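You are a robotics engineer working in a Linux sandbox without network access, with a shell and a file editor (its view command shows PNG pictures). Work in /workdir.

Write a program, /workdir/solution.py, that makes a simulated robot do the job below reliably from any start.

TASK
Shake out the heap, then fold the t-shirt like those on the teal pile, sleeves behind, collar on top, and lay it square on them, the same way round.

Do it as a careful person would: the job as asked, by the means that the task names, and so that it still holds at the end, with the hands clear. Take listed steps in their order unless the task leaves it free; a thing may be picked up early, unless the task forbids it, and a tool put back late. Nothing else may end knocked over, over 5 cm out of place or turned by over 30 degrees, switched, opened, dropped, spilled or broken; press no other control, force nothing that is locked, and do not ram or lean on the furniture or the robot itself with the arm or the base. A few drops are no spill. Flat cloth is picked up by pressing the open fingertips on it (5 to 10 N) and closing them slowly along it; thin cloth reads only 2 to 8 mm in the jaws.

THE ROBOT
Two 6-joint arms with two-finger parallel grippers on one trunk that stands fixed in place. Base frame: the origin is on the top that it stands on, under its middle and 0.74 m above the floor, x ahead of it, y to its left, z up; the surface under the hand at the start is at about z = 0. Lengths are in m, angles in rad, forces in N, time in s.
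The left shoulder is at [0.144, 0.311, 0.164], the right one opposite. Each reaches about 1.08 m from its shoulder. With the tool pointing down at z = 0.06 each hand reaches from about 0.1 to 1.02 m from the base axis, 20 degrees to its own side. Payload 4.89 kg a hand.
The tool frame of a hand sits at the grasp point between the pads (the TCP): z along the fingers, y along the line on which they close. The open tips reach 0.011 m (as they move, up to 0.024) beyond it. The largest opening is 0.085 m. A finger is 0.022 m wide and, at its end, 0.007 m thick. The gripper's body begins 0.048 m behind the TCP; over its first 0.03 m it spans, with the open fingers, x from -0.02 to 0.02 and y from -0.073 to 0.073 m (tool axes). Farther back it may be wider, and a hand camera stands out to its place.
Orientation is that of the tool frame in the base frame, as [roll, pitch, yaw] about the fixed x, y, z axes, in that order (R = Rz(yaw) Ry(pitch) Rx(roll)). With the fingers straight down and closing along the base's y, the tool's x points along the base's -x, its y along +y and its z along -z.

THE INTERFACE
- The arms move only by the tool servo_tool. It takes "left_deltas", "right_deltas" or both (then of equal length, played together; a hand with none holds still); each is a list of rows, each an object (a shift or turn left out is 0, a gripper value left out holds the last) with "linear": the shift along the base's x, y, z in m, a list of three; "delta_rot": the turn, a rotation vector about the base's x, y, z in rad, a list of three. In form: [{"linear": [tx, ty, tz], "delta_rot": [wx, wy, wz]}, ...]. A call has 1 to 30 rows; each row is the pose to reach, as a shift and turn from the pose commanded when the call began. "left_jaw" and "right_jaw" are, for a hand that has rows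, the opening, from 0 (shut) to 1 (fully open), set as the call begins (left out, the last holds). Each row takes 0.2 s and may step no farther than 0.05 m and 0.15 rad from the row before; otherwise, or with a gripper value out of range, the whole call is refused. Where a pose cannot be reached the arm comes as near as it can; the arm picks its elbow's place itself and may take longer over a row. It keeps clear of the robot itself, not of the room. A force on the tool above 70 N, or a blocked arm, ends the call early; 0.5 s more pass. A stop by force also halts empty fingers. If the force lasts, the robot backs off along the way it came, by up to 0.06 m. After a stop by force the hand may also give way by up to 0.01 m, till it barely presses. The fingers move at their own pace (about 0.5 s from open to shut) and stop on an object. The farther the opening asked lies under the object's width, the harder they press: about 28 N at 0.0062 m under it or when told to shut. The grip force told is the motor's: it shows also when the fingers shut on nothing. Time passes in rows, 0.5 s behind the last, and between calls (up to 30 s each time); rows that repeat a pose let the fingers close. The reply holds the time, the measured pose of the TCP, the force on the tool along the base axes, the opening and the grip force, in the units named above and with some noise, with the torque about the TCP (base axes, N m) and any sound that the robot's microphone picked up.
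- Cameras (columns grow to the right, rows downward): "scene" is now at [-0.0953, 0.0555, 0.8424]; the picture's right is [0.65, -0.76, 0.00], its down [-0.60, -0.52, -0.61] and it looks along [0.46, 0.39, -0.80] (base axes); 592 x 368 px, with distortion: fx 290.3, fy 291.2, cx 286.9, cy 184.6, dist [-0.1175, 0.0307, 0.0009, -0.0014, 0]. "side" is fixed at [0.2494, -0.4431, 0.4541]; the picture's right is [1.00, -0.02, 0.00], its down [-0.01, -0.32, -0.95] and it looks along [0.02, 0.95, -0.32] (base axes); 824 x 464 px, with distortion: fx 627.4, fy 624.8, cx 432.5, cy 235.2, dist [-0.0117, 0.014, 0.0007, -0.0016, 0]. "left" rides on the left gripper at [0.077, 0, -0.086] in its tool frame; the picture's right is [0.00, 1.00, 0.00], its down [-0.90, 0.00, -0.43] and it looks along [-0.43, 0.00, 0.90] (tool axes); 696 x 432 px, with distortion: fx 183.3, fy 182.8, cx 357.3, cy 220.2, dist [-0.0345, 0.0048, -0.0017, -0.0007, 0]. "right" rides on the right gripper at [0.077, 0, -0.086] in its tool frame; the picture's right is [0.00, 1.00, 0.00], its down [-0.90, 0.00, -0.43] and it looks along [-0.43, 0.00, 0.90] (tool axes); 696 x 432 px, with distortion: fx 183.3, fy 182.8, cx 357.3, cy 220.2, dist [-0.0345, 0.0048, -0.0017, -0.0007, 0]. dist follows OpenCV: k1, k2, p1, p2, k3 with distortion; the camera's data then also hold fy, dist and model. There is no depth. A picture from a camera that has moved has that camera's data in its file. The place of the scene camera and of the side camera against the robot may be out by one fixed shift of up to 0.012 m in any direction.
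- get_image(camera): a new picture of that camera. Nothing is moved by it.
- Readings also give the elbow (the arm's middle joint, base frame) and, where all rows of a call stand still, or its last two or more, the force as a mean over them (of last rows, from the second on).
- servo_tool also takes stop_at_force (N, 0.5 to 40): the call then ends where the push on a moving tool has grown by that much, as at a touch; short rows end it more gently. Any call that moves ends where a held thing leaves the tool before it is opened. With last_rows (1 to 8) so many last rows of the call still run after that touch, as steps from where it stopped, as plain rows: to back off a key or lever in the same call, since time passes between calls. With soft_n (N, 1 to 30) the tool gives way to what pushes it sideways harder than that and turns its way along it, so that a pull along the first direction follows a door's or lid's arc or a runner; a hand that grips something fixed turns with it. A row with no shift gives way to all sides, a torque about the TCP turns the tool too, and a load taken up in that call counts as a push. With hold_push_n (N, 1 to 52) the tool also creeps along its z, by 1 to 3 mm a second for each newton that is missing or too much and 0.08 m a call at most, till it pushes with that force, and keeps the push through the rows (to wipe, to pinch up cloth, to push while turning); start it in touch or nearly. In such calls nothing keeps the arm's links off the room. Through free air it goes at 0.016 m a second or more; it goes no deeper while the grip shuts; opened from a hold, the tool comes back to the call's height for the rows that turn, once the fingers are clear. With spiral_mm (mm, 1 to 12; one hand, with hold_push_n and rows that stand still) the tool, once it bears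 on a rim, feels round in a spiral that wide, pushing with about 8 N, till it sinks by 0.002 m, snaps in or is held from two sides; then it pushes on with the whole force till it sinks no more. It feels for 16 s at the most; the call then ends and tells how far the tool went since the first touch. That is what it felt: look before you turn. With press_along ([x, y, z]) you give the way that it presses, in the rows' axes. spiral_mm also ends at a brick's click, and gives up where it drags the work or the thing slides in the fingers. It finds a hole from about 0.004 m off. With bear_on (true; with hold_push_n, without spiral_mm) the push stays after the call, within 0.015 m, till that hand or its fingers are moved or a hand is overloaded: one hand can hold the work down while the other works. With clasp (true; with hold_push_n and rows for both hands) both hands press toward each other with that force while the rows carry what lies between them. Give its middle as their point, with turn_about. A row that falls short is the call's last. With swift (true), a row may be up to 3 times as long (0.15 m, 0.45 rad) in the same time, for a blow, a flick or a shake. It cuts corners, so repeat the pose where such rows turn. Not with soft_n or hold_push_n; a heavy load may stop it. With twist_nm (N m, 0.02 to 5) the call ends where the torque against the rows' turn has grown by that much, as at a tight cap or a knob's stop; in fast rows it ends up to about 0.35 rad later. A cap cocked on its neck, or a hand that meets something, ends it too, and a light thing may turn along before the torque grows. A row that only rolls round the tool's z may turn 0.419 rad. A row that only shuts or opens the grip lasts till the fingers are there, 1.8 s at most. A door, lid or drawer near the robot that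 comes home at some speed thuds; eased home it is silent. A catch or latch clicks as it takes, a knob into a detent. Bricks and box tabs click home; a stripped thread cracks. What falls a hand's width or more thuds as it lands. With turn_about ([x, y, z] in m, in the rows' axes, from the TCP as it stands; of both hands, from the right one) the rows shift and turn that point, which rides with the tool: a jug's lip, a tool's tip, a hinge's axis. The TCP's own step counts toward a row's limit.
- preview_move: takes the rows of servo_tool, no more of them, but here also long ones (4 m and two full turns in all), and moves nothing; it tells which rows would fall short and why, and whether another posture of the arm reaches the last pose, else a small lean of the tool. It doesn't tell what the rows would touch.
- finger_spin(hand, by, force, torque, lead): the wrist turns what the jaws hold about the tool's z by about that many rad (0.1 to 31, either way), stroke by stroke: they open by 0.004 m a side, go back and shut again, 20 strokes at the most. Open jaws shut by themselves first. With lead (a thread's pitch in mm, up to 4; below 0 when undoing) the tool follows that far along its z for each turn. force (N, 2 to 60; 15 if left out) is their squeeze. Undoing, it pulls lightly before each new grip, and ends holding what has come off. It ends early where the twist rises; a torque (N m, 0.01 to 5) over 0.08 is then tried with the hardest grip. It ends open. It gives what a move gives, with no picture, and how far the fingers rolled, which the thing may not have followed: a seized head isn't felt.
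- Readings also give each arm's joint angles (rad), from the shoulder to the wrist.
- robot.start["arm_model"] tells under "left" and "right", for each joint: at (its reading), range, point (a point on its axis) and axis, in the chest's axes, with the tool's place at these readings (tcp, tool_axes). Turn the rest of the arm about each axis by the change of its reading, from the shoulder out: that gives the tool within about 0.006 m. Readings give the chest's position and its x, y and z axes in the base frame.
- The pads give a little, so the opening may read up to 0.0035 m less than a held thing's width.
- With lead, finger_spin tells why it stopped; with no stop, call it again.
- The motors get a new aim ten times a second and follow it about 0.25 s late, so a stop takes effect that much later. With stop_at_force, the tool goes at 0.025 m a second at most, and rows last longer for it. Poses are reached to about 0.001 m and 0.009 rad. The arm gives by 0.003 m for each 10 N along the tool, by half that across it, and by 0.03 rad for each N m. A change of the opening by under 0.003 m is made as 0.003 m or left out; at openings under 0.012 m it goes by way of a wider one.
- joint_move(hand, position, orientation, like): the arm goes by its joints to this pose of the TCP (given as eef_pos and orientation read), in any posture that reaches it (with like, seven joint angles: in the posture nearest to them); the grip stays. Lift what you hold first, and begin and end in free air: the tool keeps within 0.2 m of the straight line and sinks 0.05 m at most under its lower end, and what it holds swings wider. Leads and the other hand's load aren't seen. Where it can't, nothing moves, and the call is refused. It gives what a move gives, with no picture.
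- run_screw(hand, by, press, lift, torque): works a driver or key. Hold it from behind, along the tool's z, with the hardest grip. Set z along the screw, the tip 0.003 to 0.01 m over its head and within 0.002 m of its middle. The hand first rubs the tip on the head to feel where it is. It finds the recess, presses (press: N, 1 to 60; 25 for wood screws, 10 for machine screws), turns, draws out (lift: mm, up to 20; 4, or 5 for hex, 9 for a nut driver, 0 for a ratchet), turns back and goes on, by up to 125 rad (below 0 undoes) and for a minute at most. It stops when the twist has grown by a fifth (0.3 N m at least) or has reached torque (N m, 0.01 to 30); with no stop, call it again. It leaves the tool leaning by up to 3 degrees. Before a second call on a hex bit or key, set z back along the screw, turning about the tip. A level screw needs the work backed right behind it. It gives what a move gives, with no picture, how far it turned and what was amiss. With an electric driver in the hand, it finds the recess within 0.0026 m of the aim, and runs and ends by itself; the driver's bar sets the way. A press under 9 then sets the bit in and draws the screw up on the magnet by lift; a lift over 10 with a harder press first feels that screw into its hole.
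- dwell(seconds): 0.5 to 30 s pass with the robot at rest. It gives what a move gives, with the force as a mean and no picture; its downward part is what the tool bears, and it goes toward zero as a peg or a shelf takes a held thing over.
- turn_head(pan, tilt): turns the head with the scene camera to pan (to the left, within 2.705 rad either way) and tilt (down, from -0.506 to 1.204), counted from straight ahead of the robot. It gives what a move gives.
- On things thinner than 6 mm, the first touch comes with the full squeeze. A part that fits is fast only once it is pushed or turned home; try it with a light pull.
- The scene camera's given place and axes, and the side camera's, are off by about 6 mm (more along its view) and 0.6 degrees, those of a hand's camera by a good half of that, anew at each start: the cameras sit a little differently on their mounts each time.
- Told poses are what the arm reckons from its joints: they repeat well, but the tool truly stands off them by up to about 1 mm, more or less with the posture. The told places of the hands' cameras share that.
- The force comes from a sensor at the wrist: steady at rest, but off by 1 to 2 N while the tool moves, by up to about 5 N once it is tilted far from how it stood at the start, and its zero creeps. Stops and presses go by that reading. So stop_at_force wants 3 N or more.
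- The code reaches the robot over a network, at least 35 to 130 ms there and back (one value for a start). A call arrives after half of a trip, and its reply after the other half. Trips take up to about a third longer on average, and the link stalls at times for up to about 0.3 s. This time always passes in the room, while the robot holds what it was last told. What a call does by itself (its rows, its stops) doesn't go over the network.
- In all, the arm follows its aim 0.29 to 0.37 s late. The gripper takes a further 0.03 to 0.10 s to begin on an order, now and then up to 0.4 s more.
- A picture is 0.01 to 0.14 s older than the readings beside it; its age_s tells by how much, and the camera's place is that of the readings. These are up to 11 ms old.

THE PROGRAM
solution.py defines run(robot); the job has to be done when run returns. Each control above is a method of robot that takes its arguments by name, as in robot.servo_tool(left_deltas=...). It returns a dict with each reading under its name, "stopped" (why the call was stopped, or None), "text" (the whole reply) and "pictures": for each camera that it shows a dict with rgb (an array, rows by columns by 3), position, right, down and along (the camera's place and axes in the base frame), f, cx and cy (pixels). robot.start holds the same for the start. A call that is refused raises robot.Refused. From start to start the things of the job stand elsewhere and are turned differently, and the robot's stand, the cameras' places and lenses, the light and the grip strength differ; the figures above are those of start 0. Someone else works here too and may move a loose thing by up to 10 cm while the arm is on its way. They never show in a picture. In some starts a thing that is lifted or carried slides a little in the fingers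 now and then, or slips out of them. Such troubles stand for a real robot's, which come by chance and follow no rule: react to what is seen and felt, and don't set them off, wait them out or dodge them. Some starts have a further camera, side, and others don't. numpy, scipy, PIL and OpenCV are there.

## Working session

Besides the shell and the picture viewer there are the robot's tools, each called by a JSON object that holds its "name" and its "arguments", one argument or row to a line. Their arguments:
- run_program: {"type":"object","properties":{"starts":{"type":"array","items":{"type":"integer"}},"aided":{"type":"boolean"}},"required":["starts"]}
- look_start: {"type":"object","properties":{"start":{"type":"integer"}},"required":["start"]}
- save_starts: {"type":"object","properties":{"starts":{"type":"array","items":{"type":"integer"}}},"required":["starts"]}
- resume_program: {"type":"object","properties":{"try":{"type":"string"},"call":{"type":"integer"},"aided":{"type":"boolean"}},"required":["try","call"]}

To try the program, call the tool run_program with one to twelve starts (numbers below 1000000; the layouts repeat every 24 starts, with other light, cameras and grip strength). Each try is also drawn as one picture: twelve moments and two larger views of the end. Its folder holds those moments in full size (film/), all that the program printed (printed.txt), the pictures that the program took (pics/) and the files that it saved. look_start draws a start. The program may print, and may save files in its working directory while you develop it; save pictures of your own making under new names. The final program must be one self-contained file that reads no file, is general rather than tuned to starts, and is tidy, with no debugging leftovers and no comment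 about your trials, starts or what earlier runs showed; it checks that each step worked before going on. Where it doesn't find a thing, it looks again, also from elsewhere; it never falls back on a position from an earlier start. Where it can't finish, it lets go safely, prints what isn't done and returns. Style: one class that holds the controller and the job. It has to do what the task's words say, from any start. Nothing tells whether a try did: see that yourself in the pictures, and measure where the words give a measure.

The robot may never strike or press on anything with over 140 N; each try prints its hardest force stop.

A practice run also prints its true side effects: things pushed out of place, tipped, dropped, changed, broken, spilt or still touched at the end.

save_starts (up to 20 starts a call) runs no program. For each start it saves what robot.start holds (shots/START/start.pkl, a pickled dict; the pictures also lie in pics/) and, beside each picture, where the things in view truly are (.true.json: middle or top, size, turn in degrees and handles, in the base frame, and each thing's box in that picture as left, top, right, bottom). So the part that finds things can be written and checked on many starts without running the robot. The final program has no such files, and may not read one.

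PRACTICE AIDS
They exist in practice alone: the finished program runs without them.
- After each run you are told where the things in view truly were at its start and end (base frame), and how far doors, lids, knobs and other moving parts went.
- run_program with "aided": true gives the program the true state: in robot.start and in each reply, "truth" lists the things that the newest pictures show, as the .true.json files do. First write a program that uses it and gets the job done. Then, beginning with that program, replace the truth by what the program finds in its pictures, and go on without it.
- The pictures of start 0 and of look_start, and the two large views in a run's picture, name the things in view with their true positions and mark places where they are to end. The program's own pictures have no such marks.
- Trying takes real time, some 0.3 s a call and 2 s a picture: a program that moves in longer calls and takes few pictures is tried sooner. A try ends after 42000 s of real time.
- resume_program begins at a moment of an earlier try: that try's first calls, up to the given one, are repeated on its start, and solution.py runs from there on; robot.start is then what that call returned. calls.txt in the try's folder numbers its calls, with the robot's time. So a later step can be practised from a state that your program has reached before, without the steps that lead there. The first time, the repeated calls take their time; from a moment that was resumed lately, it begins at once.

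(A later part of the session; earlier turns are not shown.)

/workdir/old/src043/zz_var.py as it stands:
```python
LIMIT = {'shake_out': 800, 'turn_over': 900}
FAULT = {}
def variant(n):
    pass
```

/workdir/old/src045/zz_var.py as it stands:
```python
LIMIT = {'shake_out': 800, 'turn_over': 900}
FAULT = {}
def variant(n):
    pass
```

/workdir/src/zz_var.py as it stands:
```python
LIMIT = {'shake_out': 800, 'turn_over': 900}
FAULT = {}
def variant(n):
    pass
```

View /workdir/view/a.png

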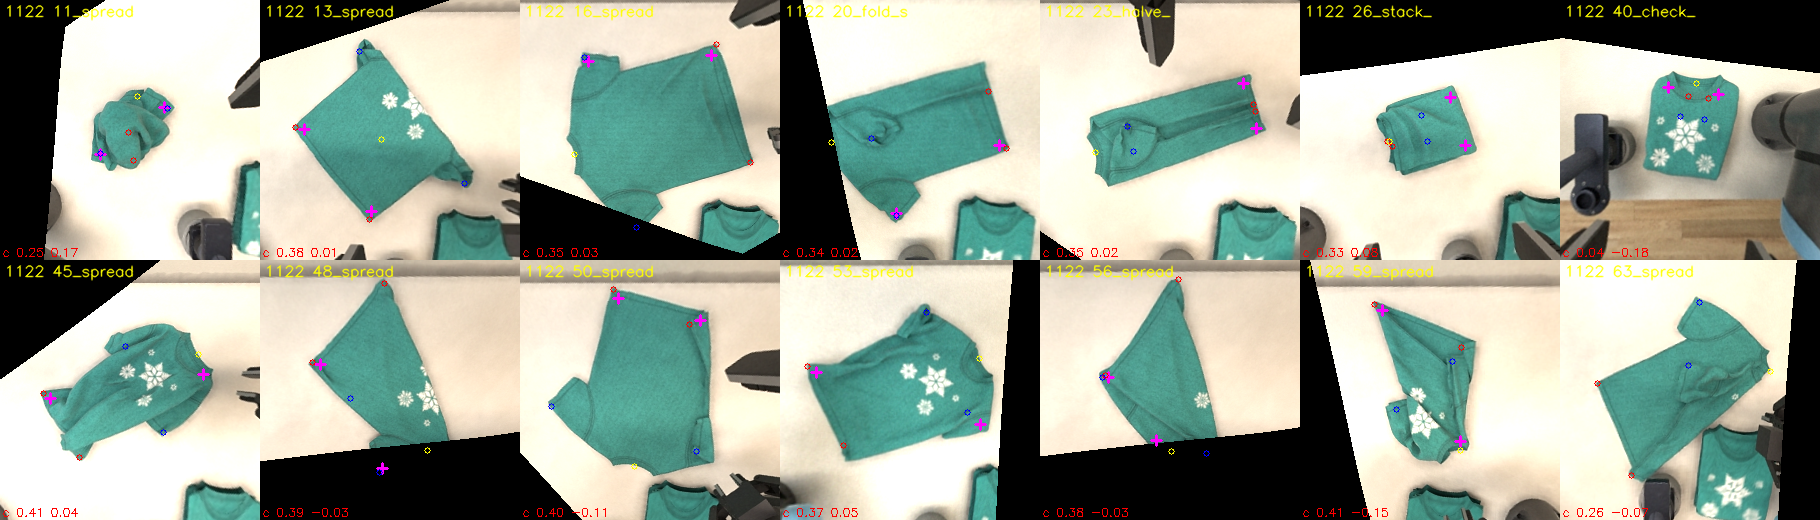

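View /workdir/view/b.png

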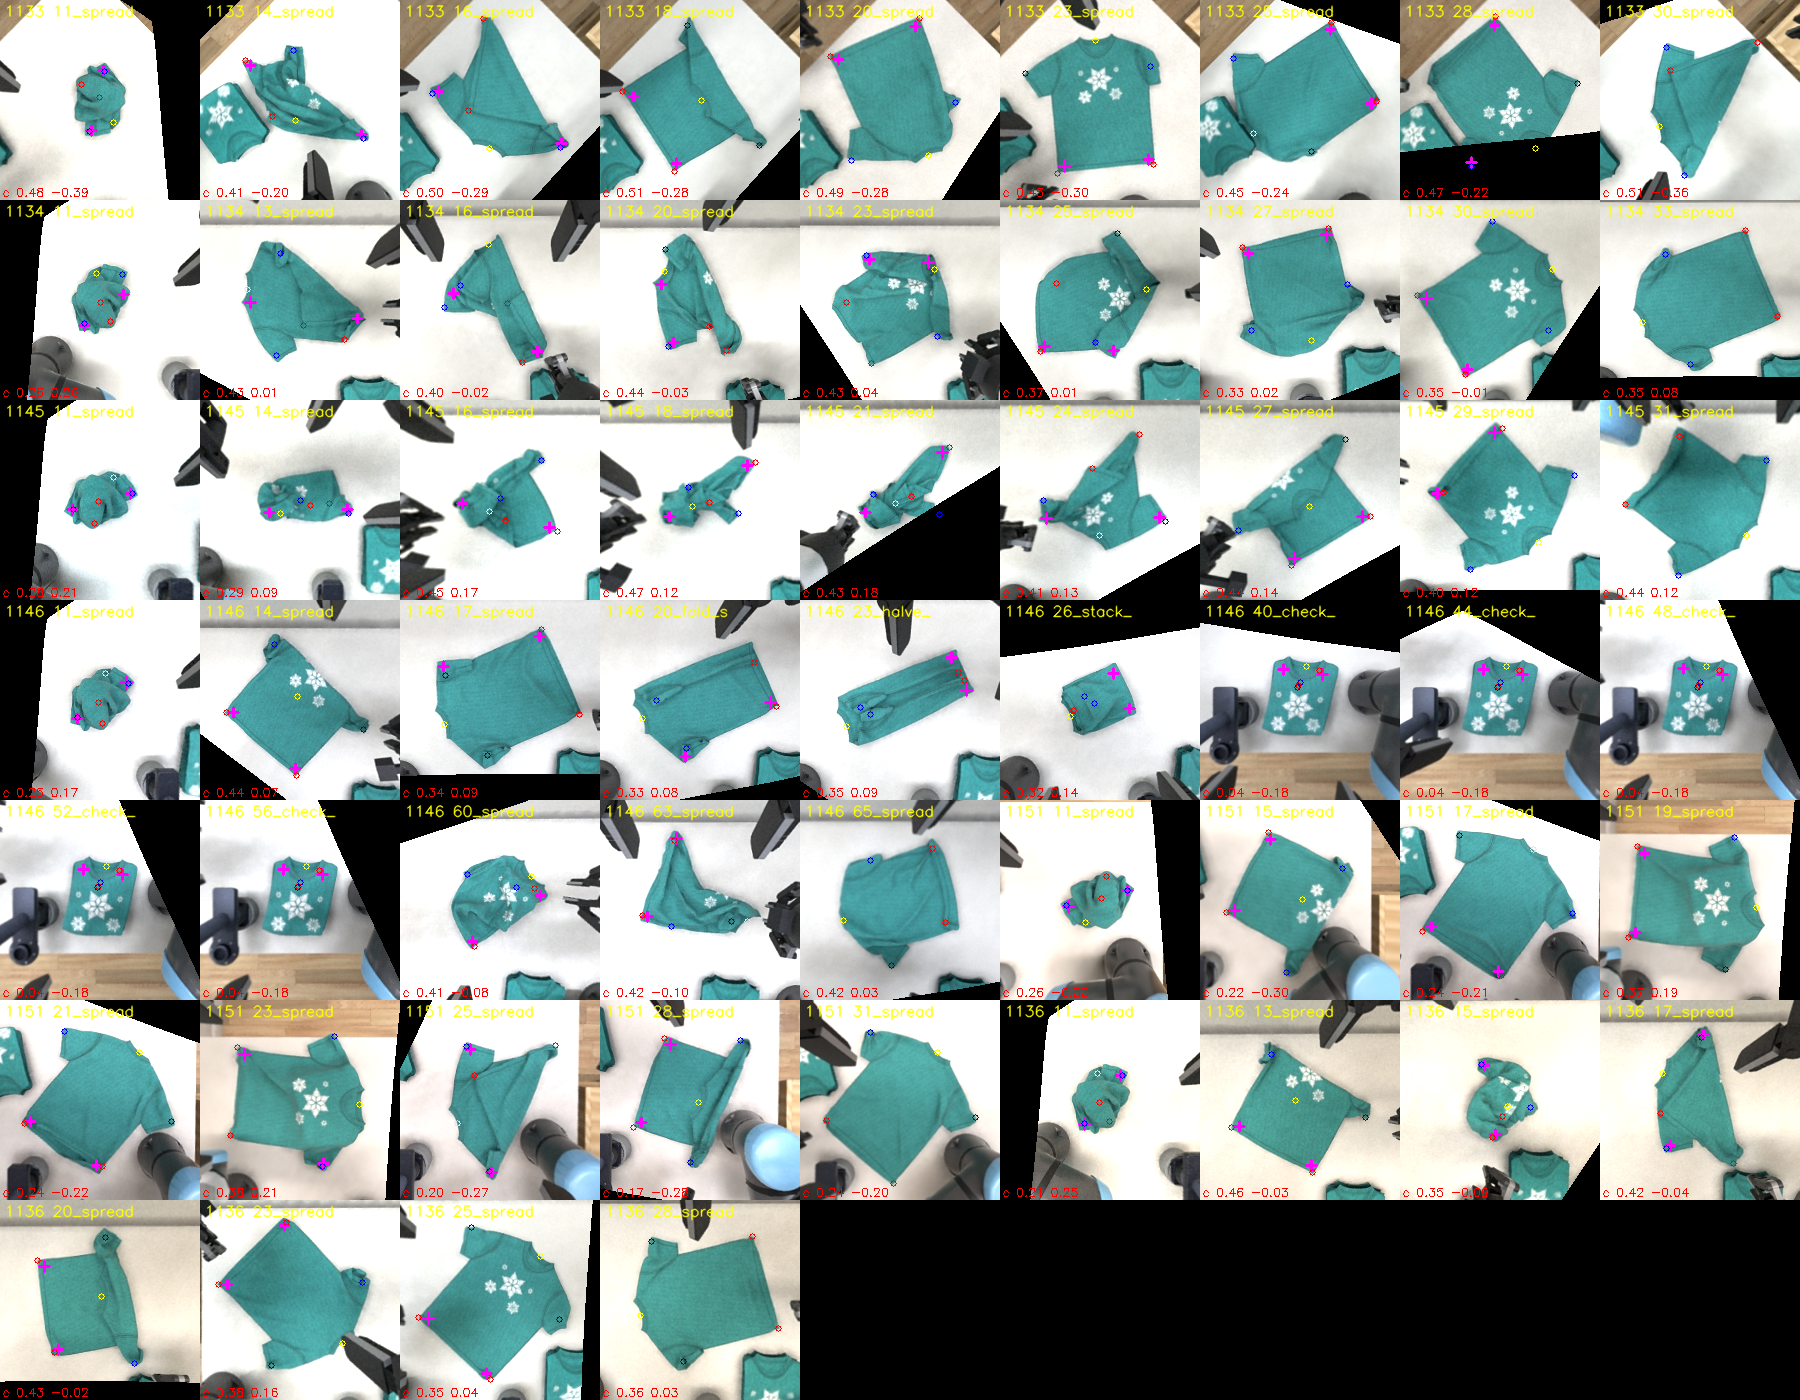

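```bash
cd /workdir && grep -E "FAIL|PLAN|PINCH|STEP take" runs/040_start1146/log.txt | sed -n '/FAIL/,$p' | cut -c1-230 | head -40; diff old/src040/e_job.py old/src041/e_job.py; cat old/src040/zz_var.py; sed -n '/FAIL injected/,$p' runs/040_start1146/log.txt | sed -n '/PLAN shake/,/FAIL/p' | head -24 | cut -c1-220
```

```text
FAIL injected
FAIL injected
STEP take_off 251.4 ()
PLAN shake_out cost 3.2 apart 0.019
PLAN   left slack 0.021 [ 0.14  -0.129  0.051 -1.709  0.128  0.487] [ 0.521 -0.12   0.04  -2.487  0.178  0.094] spin -45 leans 0.50 0.20
PLAN   right slack 0.001 [ 0.122 -0.256  0.047  2.232 -0.029  0.135] [ 0.434 -0.187  0.04   1.454 -0.237 -0.304] spin -45 leans 0.14 0.39
FAIL shake_out 274.6 the right hand fell short of its goal
FAIL take_off 274.6 the right hand fell short of its goal
STEP take_off 276.6 ()
PLAN shake_out cost 3.2 apart 0.019
PLAN   left slack 0.021 [ 0.141 -0.129  0.051 -1.709  0.128  0.487] [ 0.521 -0.12   0.04  -2.487  0.178  0.094] spin -45 leans 0.50 0.20
PLAN   right slack 0.001 [ 0.123 -0.256  0.047  2.232 -0.029  0.135] [ 0.434 -0.187  0.04   1.454 -0.237 -0.304] spin -45 leans 0.14 0.39
FAIL shake_out 297.5 the right hand fell short of its goal
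FAIL take_off 297.5 the right hand fell short of its goal
STEP take_off 299.6 ()
PLAN shake_out cost 3.2 apart 0.019
PLAN   left slack 0.021 [ 0.142 -0.129  0.051 -1.709  0.128  0.487] [ 0.521 -0.12   0.04  -2.487  0.178  0.094] spin -45 leans 0.50 0.20
PLAN   right slack 0.001 [ 0.124 -0.256  0.047  2.232 -0.029  0.135] [ 0.434 -0.187  0.04   1.454 -0.237 -0.304] spin -45 leans 0.14 0.39
FAIL shake_out 321.4 the right hand fell short of its goal
FAIL take_off 321.4 the right hand fell short of its goal
STEP take_off 323.4 ()
PLAN shake_out cost 3.2 apart 0.019
PLAN   left slack 0.021 [ 0.142 -0.129  0.051 -1.709  0.128  0.487] [ 0.521 -0.12   0.04  -2.487  0.178  0.094] spin -45 leans 0.50 0.20
PLAN   right slack 0.001 [ 0.124 -0.256  0.047  2.232 -0.029  0.135] [ 0.434 -0.187  0.04   1.454 -0.237 -0.304] spin -45 leans 0.14 0.39
FAIL shake_out 345.0 the right hand fell short of its goal
FAIL take_off 345.0 the right hand fell short of its goal
STEP take_off 347.0 ()
PLAN shake_out cost 3.2 apart 0.019
PLAN   left slack 0.021 [ 0.142 -0.129  0.051 -1.709  0.128  0.487] [ 0.521 -0.12   0.04  -2.487  0.178  0.094] spin -45 leans 0.50 0.20
PLAN   right slack 0.001 [ 0.124 -0.256  0.047  2.232 -0.029  0.135] [ 0.434 -0.187  0.04   1.454 -0.237 -0.304] spin -45 leans 0.14 0.39
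PINCH shake_out [0.0035, 0.0075]
PLAN shake_out cost 1.3 apart 0.092
PLAN   left slack 0.033 [ 0.274  0.007  0.002  1.534 -0.06   0.002] [ 0.592 -0.041  0.04   0.148 -0.209  0.059] spin -79 leans 0.06 0.22
PLAN   right slack 0.065 [ 0.426 -0.215  0.002  2.789 -0.021 -0.056] [ 0.401 -0.232  0.04   1.403 -0.059  0.01 ] spin -79 leans 0.06 0.06
PINCH shake_out [0.0027, 0.0053]
PLAN shake_out cost 2.4 apart 0.010
PLAN   left slack 0.025 [ 0.365  0.077  0.002 -2.602 -0.031  0.051] [ 0.32  -0.142  0.04  -1.988 -0.055  0.024] spin 35 leans 0.06 0.06
PLAN   right slack 0.014 [ 0.623 -0.018  0.006  0.145 -0.38   0.005] [ 0.581 -0.072  0.04   0.76  -0.041  0.044] spin 35 leans 0.38 0.06
PINCH shake_out [0.0053, 0.0053]
100c100,102
<         """Takes the shirt by its hem and lays it flat on its other face: at the folding place, if that is its front."""
---
>         """Takes the shirt by its hem and lays it flat on its other face: at the folding place, if that is its front.
> 
>         While the shoulders are doubled over they may hide the print."""
104c106,107
<         plan, place, front = partial(self.plan_hem, points, outward), self.place, shape["print"] > PRINTED
---
>         plan, place = partial(self.plan_hem, points, outward), self.place
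>         front = shape["print"] > PRINTED or shape["area"] < 0.11
119c122
<         return amiss < 0.003 and sleeve > 0.18
---
>         return length > 0.412 and amiss < 0.003 and sleeve > 0.18
124c127
<         for _ in range(14):
---
>         while self.state["t"] < PATIENCE:
131c134
<             turns = turns + 1 if hem and turns < 4 else 0
---
>             turns = turns + 1 if hem and turns < 6 else 0
243,245c246,249
<                 if not trouble:
<                     return
<         print("The shirt is not neatly folded on the pile:", trouble)
---
>                 if not trouble or self.state["t"] > 0.7 * PATIENCE:
>                     break
>         if trouble:
>             print("The shirt is not neatly folded on the pile:", trouble)
LIMIT = {'shake_out': 480, 'turn_over': 520}
FAULT = {}
def variant(n):
    L, R = ('left',), ('right',)
    FAULT.update({1128: {'grips': 'blunt'}, 1131: {'grips': 'in'}, 1133: {'shake_out': [2, -5, R]}, 1134: {'grips': 'half'},
                  1136: {'turn_over': [1, 5, L]}, 1137: {'turn_over': [1, -7, R]}, 1138: {'grips': 'swap'}, 1141: {'grips': 'swap'},
                  1144: {'grips': 'half'}, 1145: {'shake_out': [1, -7, L]}, 1146: {'check': 2}, 1151: {'blind': 1}}.get(n, {}))
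    if FAULT: FAULT['stop'] = 1
PLAN shake_out cost 3.2 apart 0.019
PLAN   left slack 0.021 [ 0.14  -0.129  0.051 -1.709  0.128  0.487] [ 0.521 -0.12   0.04  -2.487  0.178  0.094] spin -45 leans 0.50 0.20
PLAN   right slack 0.001 [ 0.122 -0.256  0.047  2.232 -0.029  0.135] [ 0.434 -0.187  0.04   1.454 -0.237 -0.304] spin -45 leans 0.14 0.39
    servo_tool 9 t 272.9 real 17 L [ 0.14  -0.128  0.179 -1.709  0.129  0.483] [0.1, 1.4, -0.4] 0.0595 R [ 0.123 -0.256  0.174  2.232 -0.025  0.132] [0.1, 0.3, 1.1] 0.06 
    servo_tool 4 t 274.6 real 14 L [ 0.14  -0.13   0.051 -1.708  0.129  0.488] [0.3, 1.2, -0.5] 0.06 R [ 0.122 -0.256  0.064  2.238 -0.062  0.166] [0.1, 0.0, 1.3] 0.06 
FAIL shake_out 274.6 the right hand fell short of its goal
PLAN shake_out cost 3.2 apart 0.019
PLAN   left slack 0.021 [ 0.141 -0.129  0.051 -1.709  0.128  0.487] [ 0.521 -0.12   0.04  -2.487  0.178  0.094] spin -45 leans 0.50 0.20
PLAN   right slack 0.001 [ 0.123 -0.256  0.047  2.232 -0.029  0.135] [ 0.434 -0.187  0.04   1.454 -0.237 -0.304] spin -45 leans 0.14 0.39
    servo_tool 3 t 295.8 real 14 L [ 0.141 -0.129  0.178 -1.715  0.125  0.481] [-0.2, 1.7, -0.9] 0.06 R [ 0.122 -0.256  0.175  2.233 -0.014  0.137] [0.0, 0.1, 0.9] 0.06 
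    servo_tool 4 t 297.5 real 12 L [ 0.14  -0.13   0.051 -1.703  0.128  0.485] [0.0, 1.6, -0.4] 0.06 R [ 0.124 -0.256  0.063  2.228 -0.066  0.168] [0.1, -0.2, 1.0] 0.06 
FAIL shake_out 297.5 the right hand fell short of its goal
PLAN shake_out cost 3.2 apart 0.019
PLAN   left slack 0.021 [ 0.142 -0.129  0.051 -1.709  0.128  0.487] [ 0.521 -0.12   0.04  -2.487  0.178  0.094] spin -45 leans 0.50 0.20
PLAN   right slack 0.001 [ 0.124 -0.256  0.047  2.232 -0.029  0.135] [ 0.434 -0.187  0.04   1.454 -0.237 -0.304] spin -45 leans 0.14 0.39
    servo_tool 3 t 319.7 real 14 L [ 0.142 -0.129  0.179 -1.709  0.12   0.48 ] [0.4, 1.6, -0.6] 0.06 R [ 0.123 -0.256  0.175  2.227 -0.019  0.133] [0.0, -0.1, 0.7] 0.0592 
    servo_tool 4 t 321.4 real 10 L [ 0.142 -0.13   0.05  -1.709  0.129  0.486] [-0.1, 1.4, -0.9] 0.06 R [ 0.124 -0.256  0.062  2.233 -0.055  0.16 ] [0.0, 0.0, 1.3] 0.0592 
FAIL shake_out 321.4 the right hand fell short of its goal
PLAN shake_out cost 3.2 apart 0.019
PLAN   left slack 0.021 [ 0.142 -0.129  0.051 -1.709  0.128  0.487] [ 0.521 -0.12   0.04  -2.487  0.178  0.094] spin -45 leans 0.50 0.20
PLAN   right slack 0.001 [ 0.124 -0.256  0.047  2.232 -0.029  0.135] [ 0.434 -0.187  0.04   1.454 -0.237 -0.304] spin -45 leans 0.14 0.39
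    servo_tool 3 t 343.2 real 13 L [ 0.143 -0.129  0.179 -1.706  0.125  0.479] [0.0, 1.2, -1.2] 0.06 R [ 0.123 -0.256  0.175  2.234 -0.025  0.129] [0.1, 0.2, 1.1] 0.06 
    servo_tool 4 t 345.0 real 9 L [ 0.142 -0.13   0.051 -1.715  0.136  0.492] [-0.2, 1.5, -0.6] 0.06 R [ 0.125 -0.256  0.062  2.229 -0.056  0.166] [0.2, -0.5, 1.4] 0.06 
FAIL shake_out 345.0 the right hand fell short of its goal
```

```bash
cd /workdir && ls && wc -l src/*.py && cat src/a_model.py
```

```text
old
pics
runs
shots
solution.py
src
start0
tools
view
  206 src/a_model.py
  380 src/b_see.py
  228 src/c_move.py
  270 src/d_plan.py
  261 src/e_job.py
  106 src/z_dev.py
    4 src/zz_var.py
 1455 total
"""Shakes out a t-shirt, folds it like those on the pile and lays it square on them."""
from contextlib import suppress
from functools import partial
from itertools import cycle

import cv2
import numpy as np
from scipy import ndimage, optimize, stats
from scipy.spatial.distance import cdist
from scipy.spatial.transform import Rotation

HANDS = ("left", "right")
OTHER = {"left": "right", "right": "left"}
SIDE = {"left": 1.0, "right": -1.0}
PAIR = np.array([[1, 1], [1, -1]])          # times a point: it and its mirror image
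SHOULDER = np.array([0.06, 0.42, 0.164])    # where the left arm's first two axes meet
HOME = {hand: np.array([0.42, 0.45 * SIDE[hand], 0.4, 0, 0, 0]) for hand in HANDS}
TIP = 0.024                                 # from the TCP to the shut fingertips
HOVER = np.array([0, 0, 0.085, 0, 0, 0])    # from a pinch to the pose that it is approached from
CELL = 0.002                                # grid of the plan views
WIDTH = 0.315                               # the shirt's body lying flat
PRINTED = 0.0007                            # area of print that tells the shirt's front from its back
PATIENCE = 1500                             # time after which the shirt is not spread out anew
PACKET = 0.03                               # thickness of the folded shirt
INSET = 0.019                               # from an edge of the cloth to its pinch
TOUCH = -0.002                              # height of the tips' pose where open fingers bear on cloth
FOOTINGS = (((0.06, 0.42), 0.075), ((0.06, -0.42), 0.075), ((0.0, 0.0), 0.06))  # the robot on the table
ON_TABLE = np.array([(0.06, 0.45), (0.06, -0.45), (-0.052, 0), (0.3, 0)])  # points that lie within its edges
BEND = np.array([0.012, 0.005])             # cloth that a side fold takes up at the sleeve and at the hem
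NARROWER = np.array([0.003, 0.027])         # than the pile there: folds spring open, and the hem must lie hidden
OFF_CENTRE = 0.002                          # both side folds lie toward the first, as the second opens more
DRAG = 0.017                                # about how far shutting fingers draw the shirt toward them
SLEW = 0.022                                # and how far they turn it, as the hem follows more than the sleeve
SKEW = 0.012                                # turn of a laid packet toward the side that was folded first
SWERVE = 0.08                               # turn of a held packet for each rad that one hand leans ahead of the other

# Ways to look round, as (share of the distance between the hands' home poses, pans of the head).
LOOKOUTS = ((1.0, (0.9, 0, -0.9)), (0.45, (1.3, 0.45, -0.45, -1.3)))

# Half of the flat shirt's outline, as (distance from the collar, distance from the centre line).
PATTERN = np.array([(0.008, 0), (0, 0.047), (0.115, 0.255), (0.185, 0.205), (0.175, 0.157), (0.44, 0.157), (0.44, 0)])

# How the shirt hangs from two hands, as (distance between them when it is taut, length that hangs down).
BY_CUFFS, BY_HEM, BY_SHOULDERS = (0.39, 0.34), (0.27, 0.44), (0.11, 0.44)

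# Ways up and down for hanging cloth, as (distance along the way, height).
LIFT_BY_HEM = ((0, TOUCH), (0.05, 0.16), (0.11, 0.33), (0.15, 0.49))
LIFT_BY_FOLD = ((0, TOUCH), (0.035, 0.08), (0.1, 0.16), (0.17, 0.245), (0.18, 0.32))
LAY_BY_HEM = ((-0.47, 0.49), (-0.47, 0.43), (-0.33, 0.27), (-0.235, 0.185), (-0.14, 0.10), (-0.04, 0.03), (0, 0.012))
LAY_BY_FOLD = ((-0.223, 0.28), (-0.218, 0.215), (-0.166, 0.158), (-0.1, 0.099), (-0.042, 0.061), (0, 0.04))

# How far a laid shirt may lie off its place, as (toward its hem, to the left, turned).
SCATTER = ((-0.012, 0.004, -0.02), (0.026, -0.012, 0.07))

# Spots of the print on a folded shirt, from its middle toward the collar and to the left.
PRINT_SPOTS = np.array([(-0.03, 0), (-0.075, 0.045), (-0.075, -0.045), (-0.01, 0.045), (-0.01, -0.045)])


class ShirtFolder:
    """A hand's pose is [x, y, z, yaw, lean_x, lean_y]: the place of its fingertips, its turn
    about the vertical, and the direction and angle in which the wrist leans over."""

    def __init__(self, robot):
        self.robot = robot
        self.state = robot.start
        self.table = None
        self.pile = None
        self.mounts = {}
        self.lookouts = cycle(LOOKOUTS)
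        self.place = None       # where the shirt is folded, as (middle, heading of its hem)
        self.shirt = None       # where it should lie now, in the same form
        self.paths = None       # of the hands, while they hold cloth
        self.held = []          # where they last let go of it

    # ---------------------------------------------------------------- geometry

    @staticmethod
    def unit(angle):
        return np.stack([np.cos(angle), np.sin(angle)], -1)

    @staticmethod
    def angle(vector):
        return np.arctan2(vector[..., 1], vector[..., 0])

    @staticmethod
    def wrap(angle):
        return (angle + np.pi) % (2 * np.pi) - np.pi

    def axes(self, heading):
        """Rows: the direction of a heading and the direction to its left."""
        return np.stack([self.unit(heading), self.unit(heading + np.pi / 2)], -2)

    @staticmethod
    def to_segment(points, a, b):
        a, d = np.asarray(a, float), np.subtract(b, a)
        t = np.clip(((points - a) * d).sum(-1) / (d * d).sum(-1), 0, 1)
        return np.linalg.norm(points - a - t[..., None] * d, axis=-1)

    def to_box(self, points, box):
        """Distance in plan from a box (centre, heading, size); negative inside."""
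        d = np.abs((points[..., :2] - box["centre"]) @ self.axes(box["heading"]).T) - box["size"] / 2
        return np.linalg.norm(np.maximum(d, 0), axis=-1) + np.minimum(d.max(-1), 0)

    # ---------------------------------------------------------------- model of the robot

    @staticmethod
    def frame(poses):
        """TCP and tool axes (as columns) of poses."""
        flat = poses.reshape(-1, 6)
        c, s, o = np.cos(flat[:, 3]), np.sin(flat[:, 3]), np.zeros(len(flat))
        upright = np.stack([-c, -s, o, -s, c, o, o, o, o - 1], -1).reshape(-1, 3, 3)
        lean = Rotation.from_rotvec(np.stack([-flat[:, 5], flat[:, 4], o], -1)).as_matrix()
        rot = (lean @ upright).reshape(poses.shape[:-1] + (3, 3))
        return poses[..., :3] - TIP * rot[..., 2], rot

    def pose(self, hand):
        rot = Rotation.from_euler("xyz", self.state[hand + "_orientation"]).as_matrix()
        up = -rot[:, 2]
        lean = up[:2] / np.sinc(np.arccos(min(up[2], 1.0)) / np.pi)
        upright = Rotation.from_rotvec([lean[1], -lean[0], 0]).as_matrix() @ rot
        joints = self.state[hand + "_joint angles"]
        near = SIDE[hand] * (joints[-1] - joints[0])
        yaw = near + self.wrap(self.angle(-upright[:2, 0]) - near)
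        return np.r_[self.state[hand + "_eef_pos"] + TIP * rot[:, 2], yaw, lean]

    RADII = np.array([0.062] * 2 + [0.05] * 4 + [0.062] * 3 + [0.042] * 4 + [0.045] * 8
                     + [0.032, 0.032, 0.028, 0.028, 0.025, 0.02, 0.02], "f4")

    def arm(self, hand, poses):
        """Joint angles, the wrist's distance from the base axis, and spheres that fill the arm:
        0-1 shoulder, 2-5 upper arm, 6-8 elbow, 9-12 forearm, 13-16 wrist, 17-27 hand."""
        mirror = np.array([1, SIDE[hand], 1])
        tcp, rot = self.frame(poses)
        tcp, x, y, z = tcp * mirror, rot[..., 0] * mirror, rot[..., 1] * mirror * SIDE[hand], rot[..., 2] * mirror
        wrist = tcp - 0.242 * z
        radius = np.linalg.norm((wrist - SHOULDER)[..., :2], axis=-1)
        azimuth = self.angle(wrist - SHOULDER) + np.arcsin(np.minimum(0.134 / radius, 1))
        u = np.stack([np.cos(azimuth), np.sin(azimuth), 0 * azimuth], -1)
        v = np.stack([-u[..., 1], u[..., 0], u[..., 2]], -1)
        a = np.cross(z, v)
        a /= np.maximum(np.linalg.norm(a, axis=-1, keepdims=True), 1e-6)
        joint = wrist - 0.1 * a
        out, rise = ((joint - SHOULDER) * u).sum(-1), joint[..., 2] - SHOULDER[2]
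        stretch = np.hypot(out, rise)
        q3 = np.arccos(np.clip((stretch ** 2 - 0.425 ** 2 - 0.392 ** 2) / (2 * 0.425 * 0.392), -1, 1))
        q2 = np.arctan2(out, rise) - np.arctan2(0.392 * np.sin(q3), 0.425 + 0.392 * np.cos(q3))
        q5 = np.arccos(np.clip((z * v).sum(-1), -1, 1))
        near = SIDE[hand] * poses[..., 3] - azimuth
        q6 = near + self.wrap(np.arctan2(-(a * y).sum(-1), -(a * x).sum(-1)) - near)
        upper = 0.425 * (np.sin(q2)[..., None] * u + np.cos(q2)[..., None] * [0, 0, 1])
        elbow, knuckle = SHOULDER + upper, joint + 0.134 * v
        spheres = [SHOULDER - k * v for k in (0.08, 0.145)]
        spheres += [SHOULDER + k * upper - 0.138 * v for k in (0.2, 0.4, 0.6, 0.8)]
        spheres += [elbow - k * v for k in (0.145, 0.08, 0.02)]
        spheres += [elbow + k * (knuckle - elbow) - 0.007 * v for k in (0.2, 0.4, 0.6, 0.8)]
        spheres += [knuckle - k * v for k in (-0.01, 0.06)] + [joint + k * a for k in (-0.015, 0.045)]
        spheres += [tcp - k * z for k in (0.255, 0.2, 0.15, 0.105)]
        spheres += [tcp - 0.07 * z + k * y for k in (-0.035, 0.035)]
        spheres += [tcp - 0.097 * z + 0.078 * x + k * y for k in (-0.012, 0.012)] + [tcp - 0.1 * z - 0.05 * x]
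        spheres += [tcp - 0.025 * z + k * y for k in (-0.04, 0.04)]
        joints = {"q1": -azimuth, "q2": q2, "q3": q3, "q5": q5, "q6": q6, "radius": radius, "stretch": stretch}
        return joints, np.stack(spheres, -2) * mirror

    def gap(self, first, a, second, b):
        """Least gap between the spheres a of one set and the spheres b of another."""
        p, q = first[..., a, :], second[..., b, :]
        square = (p * p).sum(-1)[..., :, None] + (q * q).sum(-1)[..., None, :] - 2 * p @ np.swapaxes(q, -1, -2)
        return (np.sqrt(np.maximum(square, 0)) - self.RADII[a, None] - self.RADII[b]).min((-1, -2))

    def slack(self, hand, poses):
        """How far poses keep from the arm's limits, the robot's body and the room; and the spheres."""
        q, s = self.arm(hand, poses)
        r, part = self.RADII, np.s_
        limits = [0.2 * (2.9 - abs(q["q1"])), 0.2 * (q["q2"] + 1.55), 0.2 * (2.76 - q["q3"]),
                  0.1 * (1.3 - abs(q["q5"] - np.pi / 2)), 0.2 * (3.0 - abs(q["q6"])),
                  q["radius"] - 0.16, 0.812 - q["stretch"],
                  *((self.to_segment(s[..., 13:, :], [0.06, y, 0], [0.06, y, 0.17]) - r[13:]).min(-1) - 0.105 for y in (0.42, -0.42)),
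                  self.gap(s, part[17:], s, part[:2]) - 0.025, self.gap(s, part[17:], s, part[2:6]) - 0.07,
                  self.gap(s, part[13:17], s, part[:6]) - 0.034,
                  (self.to_segment(s, [0.008, 0, 0], [-0.17, 0, 0.83]) - r).min(-1) - 0.035,
                  (self.to_segment(s[..., 13:, :], [-0.03, 0, 0.06], [0.03, 0, 0.06]) - r[13:]).min(-1) - 0.045,
                  (s[..., 9:26, 2] - r[9:26]).min(-1) + 0.003]
        hanging = s[..., :9, :] - poses[..., None, :3]
        hanging[..., 2] = np.maximum(hanging[..., 2], 0)
        limits.append((np.linalg.norm(hanging, axis=-1) - r[:9]).min(-1) - 0.03)
        if self.table:
            for normal, offset, wall in self.table:
                beyond = s[..., :2] @ normal + r - offset
                room = -2 * (0.028 + beyond) if wall else np.maximum(0.18 - beyond, s[..., 2] - r - 0.33)
                limits.append(room[..., 6:].min(-1))
        if self.pile:
            over = s[..., 13:26, 2] - self.pile["top"]
            beside = np.maximum(self.to_box(s[..., 13:26, :], self.pile), 0)
            limits.append((np.hypot(beside, np.maximum(over, 0)) - r[13:26]).min(-1) - 0.005)
            limits.append(np.maximum(self.to_box(poses, self.pile) - 0.04, 5 * (poses[..., 2] - self.pile["top"]) + 0.04))
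        return np.min(limits, 0), s

    def apart(self, first, second):
        """The same for the two arms against each other."""
        return np.min([self.gap(first, np.s_[:21], second, np.s_[:]) - 0.034, self.gap(first, np.s_[21:], second, np.s_[:21]) - 0.034,
                       2 * self.gap(first, np.s_[21:], second, np.s_[21:]) - 0.016], 0)

    @staticmethod
    def strain(slack):
        """Cost of a slack: small in the last 2.5 cm, steep beyond the limit."""
        return 0.5 * np.clip(1 - slack / 0.025, 0, 1) ** 2 + np.where(slack < 0, 3 - 400 * slack, 0)
```

```bash
cd /workdir && cat src/e_job.py
```

```text
    # ---------------------------------------------------------------- the job

    def look_round(self):
        """Pictures of the whole table from the head, with the arms out of the way; a second look is from other poses."""
        (share, pans), pictures = next(self.lookouts), []
        self.travel({hand: HOME[hand] * [1, share, 1, 1, 1, 1] for hand in HANDS})
        for pan in np.array(pans) * np.copysign(1, self.state["head pan, tilt"][0]):
            self.call("turn_head", pan=float(pan), tilt=1.1)
            pictures.append(self.picture("scene"))
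        self.call("turn_head", pan=0.0, tilt=1.05)
        return pictures

    def survey(self):
        """Finds the table, the pile and the heap, and chooses where to fold."""
        for hand in HANDS:
            self.face_forward(hand)
        pictures = self.look_round()
        self.table = self.find_table(pictures)
        things = self.find_things(pictures + [self.picture(hand) for hand in HANDS])[:2]
        if len(things) < 2 or not any(map(self.find_pile, things)):
            raise RuntimeError("the heap and the pile were not both found")
        self.calibrate()
        self.shirt = max(things, key=lambda thing: self.to_box(thing, self.pile)), self.pile["heading"] + np.pi
        self.place = self.folding_place()

    def find_pile(self, centre):
        """Measures the pile from above, unless its print shows that it has not moved; tells whether it is there."""
        for height in (0.36, 0.46, 0.54):
            picture = self.look(centre, centre + self.ring((0.08, 0.42 * height), 16), height)
            top = self.pile["top"] if self.pile else 0.04
            pile = self.pile if self.pile and self.shows_print(picture, top, 0.005) else self.measure_pile(picture, centre, top)
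            if pile:
                self.pile = pile
                return True
        return False

    def calibrate(self):
        """Looks at the pile from several sides with both hands, to learn its height and how the cameras sit."""
        centre, first = self.pile["centre"], self.pile["picture"]["camera"]
        for _ in range(2):
            views = [self.pile["picture"]]
            for hand, count in ((first, 2), (OTHER[first], 3)):
                yaws = [self.pose(hand)[3]] if hand == first else []
                for shift in self.ring((0.1,), count)[1:]:
                    views.append(self.look(centre + shift, centre + self.ring((0.06, 0.12), 8), 0.36, 0.15, [hand], yaws))
                    yaws.append(self.pose(hand)[3])
            fit = self.fit_mounts(views)
            if fit:
                self.mounts, top = fit
                self.pile = self.measure_pile(self.remount(views[0], self.mounts[first]), centre, top) or self.pile
                return

    def see_shirt(self, size, height, z=0.004):
        """Looks down on the shirt, expected within a box of that size; again where a part is out of sight."""
        spots = np.array([(a, b) for a in np.linspace(-0.5, 0.5, 5) for b in np.linspace(-0.5, 0.5, 5) if abs(a * b) < 0.2])
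        centre, pictures = self.shirt[0], []
        spots = spots * size @ self.axes(self.shirt[1])
        for attempt in range(3):
            pictures.append(self.look(centre, centre + spots, height + 0.03 * attempt, 0.15))
            shape = self.outline(pictures, centre, z)
            if not shape:
                things = [thing for thing in self.find_things(self.look_round()) if self.to_box(thing, self.pile) > 0]
                centre = things[0] if things else self.pile["centre"]
            elif len(shape["cut"]) > 20 and attempt < 2:
                centre = shape["points"].mean(0)
                spots = (shape["cut"][::len(shape["cut"]) // 6, None] + self.ring((0.035,), 4)).reshape(-1, 2) - centre
            else:
                return shape
        raise RuntimeError("the shirt was not found")

    def take(self, plan, shape):
        """Pinches the cloth as a plan begins; gives the head's picture from just before."""
        cost, paths = plan
        if cost > 80:
            raise RuntimeError("the cloth lies out of the hands' reach")
        middle = shape["points"].mean(0)
        self.travel({hand: path[0] for hand, path in paths.items()}, dict.fromkeys(HANDS, 0.7))
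        self.paths, before = paths, self.picture("scene")
        self.pinch({hand: path[1] for hand, path in paths.items()},
                   {hand: self.unit(self.angle(middle - path[1, :2])) for hand, path in paths.items()})
        return before

    def shake_out(self, shape, corners, hang, level=0.0):
        """Takes the shirt by two corners, shakes it open and lays it down with its free end trailing."""
        corners = sorted(corners, key=lambda corner: corner[0] @ self.unit(self.shirt[1] + np.pi / 2))
        plan = partial(self.plan_shake, corners, level, hang)
        place = self.staging_place(plan, hang[1] / 2, hang[1] / 2 - 0.03, self.angle(corners[0][0] - corners[1][0]) + np.pi / 2, self.place[1])
        self.take(plan(place), shape)
        self.carry(2, -7)
        self.shirt = place
        self.draw_taut(-8)
        jerk = np.r_[-0.04 * self.unit(place[1]), -0.06, 0, 0, 0]
        self.play({hand: [path[-7] + k * jerk for k in (1, 1, 0, 0) * 3 + (0, 0)] for hand, path in self.paths.items()},
                  step=0.1, swift=True)
        self.carry(-6, -2)
        self.release()

    def turn_over(self, shape, outward):
        """Takes the shirt by its hem and lays it flat on its other face: at the folding place, if that is its front.

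        While the shoulders are doubled over they may hide the print."""
        for _ in range(2):
            points = np.array([self.outermost(shape, outward + sign * np.pi / 4) for sign in (1, -1)])
            outward = self.angle(points[0] - points[1]) - np.pi / 2
        plan, place = partial(self.plan_hem, points, outward), self.place
        front = shape["print"] > PRINTED or shape["area"] < 0.11
        if not front or plan(place)[0] > 20:
            place = self.staging_place(plan, 0.21, 0.24, outward + np.pi, self.place[1] + np.pi * front)
        self.take(plan(place), shape)
        self.carry(2, -2)
        self.shirt = place
        self.release()

    def lies_ready(self, shape, heading, reach):
        """Whether the shirt lies on its front at the folding place, its trunk flat, both sleeves reaching out that far
        and every fold within the hands' reach."""
        astray = np.linalg.norm(shape["points"].mean(0) - self.place[0]) + 0.3 * abs(self.wrap(heading - self.place[1]))
        if astray > 0.2 or shape["print"] > PRINTED or shape["area"] < 0.11:
            return False
        middle, heading, length = self.centre_line(shape, heading)
        amiss, sleeve = self.flatness(shape, middle - length / 2 * self.unit(heading), heading)
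        return (length > 0.412 and amiss < 0.003 and sleeve > reach
                and self.folding_cost(middle, heading) < self.folding_cost(*self.place) + 14)

    def spread_out(self):
        """Shakes and turns the shirt until it lies ready to be folded; gives its outline."""
        turns = 0
        while self.state["t"] < PATIENCE:
            shape = self.see_shirt(*(((0.5, 0.54), 0.49) if self.held else ((0.32, 0.32), 0.42)))
            heading, likeness = self.find_hem(shape, self.shirt[1])
            hem = likeness > (0.905 if shape["area"] > 0.105 else 0.945)
            if hem and self.lies_ready(shape, heading, 0.217 - 0.007 * turns):
                self.shirt = self.centre_line(shape, heading)[:2]
                return shape
            turns = turns + 1 if hem and turns < 6 else 0
            if turns:
                self.turn_over(shape, heading)
            else:
                self.shake_out(shape, *self.find_grips(shape))
        raise RuntimeError("the shirt could not be laid flat")

    def fold_side(self, sign):
        """Folds a side with its sleeve over the back: the first from the spread shirt, the second in line with the first."""
        shape = self.spread_out() if sign > 0 else self.see_shirt((0.48, 0.5), 0.47)
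        (middle, heading), widths = self.shirt, self.pile["size"][1] - NARROWER
        points = np.array([self.outermost(shape, heading + sign * (np.pi / 2 + 0.25), 0.017),
                           self.outermost(shape, heading + sign * np.pi / 4)])
        edge = widths / 2 - OFF_CENTRE
        if sign < 0:
            self.expect(shape, heading, (0.39, 0.225), (0.47, 0.385), "the first side is not folded in")
            edge = np.polyval(self.left_edge(shape, middle, heading, (0.08, 0.06))[0], (points - middle) @ self.unit(heading))
        before = self.take(self.plan_side(points, middle, heading, sign, DRAG + widths - edge), shape)
        drift, out = self.drift(before, self.picture("scene"), sign), self.unit(heading + sign * np.pi / 2)
        for path in self.paths.values():
            inward = (path[1, :2] - path[:, :2]) @ out
            more = np.clip(np.polyval(drift, (path[1, :2] - middle) @ self.unit(heading)), -DRAG, DRAG)
            path[:, :2] += np.outer(2 * more * np.minimum(inward / inward[-3], 1), out)
        self.carry(2, -2)
        self.release()

    def expect(self, shape, heading, least, most, trouble):
        """Makes sure that an outline measures as it should along a heading and across it."""
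        size = np.ptp(shape["points"] @ self.axes(heading).T, axis=0)
        if (size < least).any() or (size > most).any():
            raise RuntimeError(trouble)

    def halve(self):
        """Folds the hem over onto the shoulders."""
        shape = self.see_shirt((0.5, 0.26), 0.44, 0.008)
        strip, (length, width) = self.fit_box(shape["points"], self.shirt[1], (0.15, 0.9)), self.pile["size"]
        self.expect(shape, strip["heading"], (0.39, width - 0.035), (0.47, width + 0.035), "the sides are not folded in")
        if self.ragged(shape, strip):
            raise RuntimeError("a sleeve is not folded in")
        points, ahead = self.find_end(shape, strip), self.unit(strip["heading"])
        fold = strip["centre"] + (length + 0.031 - strip["size"][0] / 2) * ahead
        self.take(self.plan_halve(points, strip["heading"] + np.pi, 2 * (points[0] - fold) @ ahead), shape)
        self.carry(2, -2)
        self.release()
        self.shirt = fold - length / 2 * ahead, strip["heading"]

    def stack(self):
        """Lays the packet on the pile, collar over collar."""
        if not self.find_pile(self.pile["centre"]):
            raise RuntimeError("the pile could not be made out")
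        shape = self.see_shirt((0.3, 0.26), 0.38, 0.012)
        packet = self.fit_box(shape["points"], self.shirt[1], (0.25, 0.88))
        self.expect(shape, packet["heading"], self.pile["size"] - 0.04, self.pile["size"] + 0.04, "the shirt is not folded to size")
        self.take(self.plan_stack(self.find_end(shape, packet), packet["heading"] + np.pi, np.linspace(-0.075, 0.125, 9)), shape)
        hang = -1 - len(LAY_BY_FOLD)
        self.carry(2, hang)
        self.call("dwell", seconds=0.5)
        self.shirt = self.pile["centre"], self.pile["heading"] + np.pi
        self.carry(hang, -2)
        self.release(0.35)

    def see_top(self):
        """Looks down on the pile with the shirt on it; gives the picture and their outline."""
        centre = self.pile["centre"]
        picture = self.look(centre, centre + self.ring((0.07, 0.13, 0.17), 12), 0.38)
        grid, colours, seen = self.plan_view(picture, centre, 0.3, self.pile["top"] + PACKET / 2)
        blobs = self.blobs(grid, ndimage.binary_opening(self.teal(colours, seen)), 0.02)
        if not blobs:
            raise RuntimeError("the pile could not be made out")
        return picture, self.shape(grid, ndimage.binary_fill_holes(blobs[0]))

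    def square_up(self):
        """Smooths the fold down and brushes the collar sideways until it lies over the pile's."""
        self.brush((-0.07, 0), (-0.008, 0))
        for _ in range(3):
            collar, middle = self.shoulders(*self.see_top())
            aside = collar / 2 + middle
            if abs(aside) < 0.008:
                return
            self.brush((0.055, aside / 2), (0, -np.copysign(min(abs(aside) + 0.005, 0.024), aside)))

    def check(self):
        """Makes sure that the shirt keeps to the pile's edges and shows its collar and print where the pile did."""
        picture, shape = self.see_top()
        if self.to_box(shape["points"], self.pile).max() > 0.022 or self.ragged(shape, self.pile):
            raise RuntimeError("the shirt sticks out over the pile")
        if np.ptp(self.shoulders(picture, shape)) > 0.025:
            raise RuntimeError("the collar is not in the middle")
        if not self.shows_print(picture, self.pile["top"] + PACKET, 0.035):
            raise RuntimeError("the shirt does not lie smooth and square on the pile")

    def take_off(self):
        """Takes the shirt off the pile by its shoulders, if it lies there, and shakes it out."""
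        if self.to_box(self.shirt[0], self.pile) < 0:
            picture, shape = self.see_top()
            if not self.outline([picture], self.pile["centre"], 0.004):
                corners = [(point, self.pile["heading"]) for point in self.find_end(shape, self.pile)]
                self.shake_out(shape, corners, BY_SHOULDERS, self.pile["top"] + 0.008)

    def attempt(self, *steps):
        """Takes steps in turn, each a second time if it fails; gives the trouble that remains, if any."""
        for step in steps:
            for last in (False, True):
                try:
                    step()
                    break
                except (RuntimeError, ValueError, IndexError, self.robot.Refused) as trouble:
                    self.let_go()
                    if last:
                        return trouble
        return None

    def do_job(self):
        trouble = self.attempt(self.survey)
        if not trouble:
            for _ in range(4):
                trouble = self.attempt(self.take_off, partial(self.fold_side, 1), partial(self.fold_side, -1),
                                       self.halve, self.stack, self.square_up, self.check)
                if not trouble or self.state["t"] > 0.7 * PATIENCE:
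                    break
        if trouble:
            print("The shirt is not neatly folded on the pile:", trouble)


def run(robot):
    ShirtFolder(robot).do_job()
```

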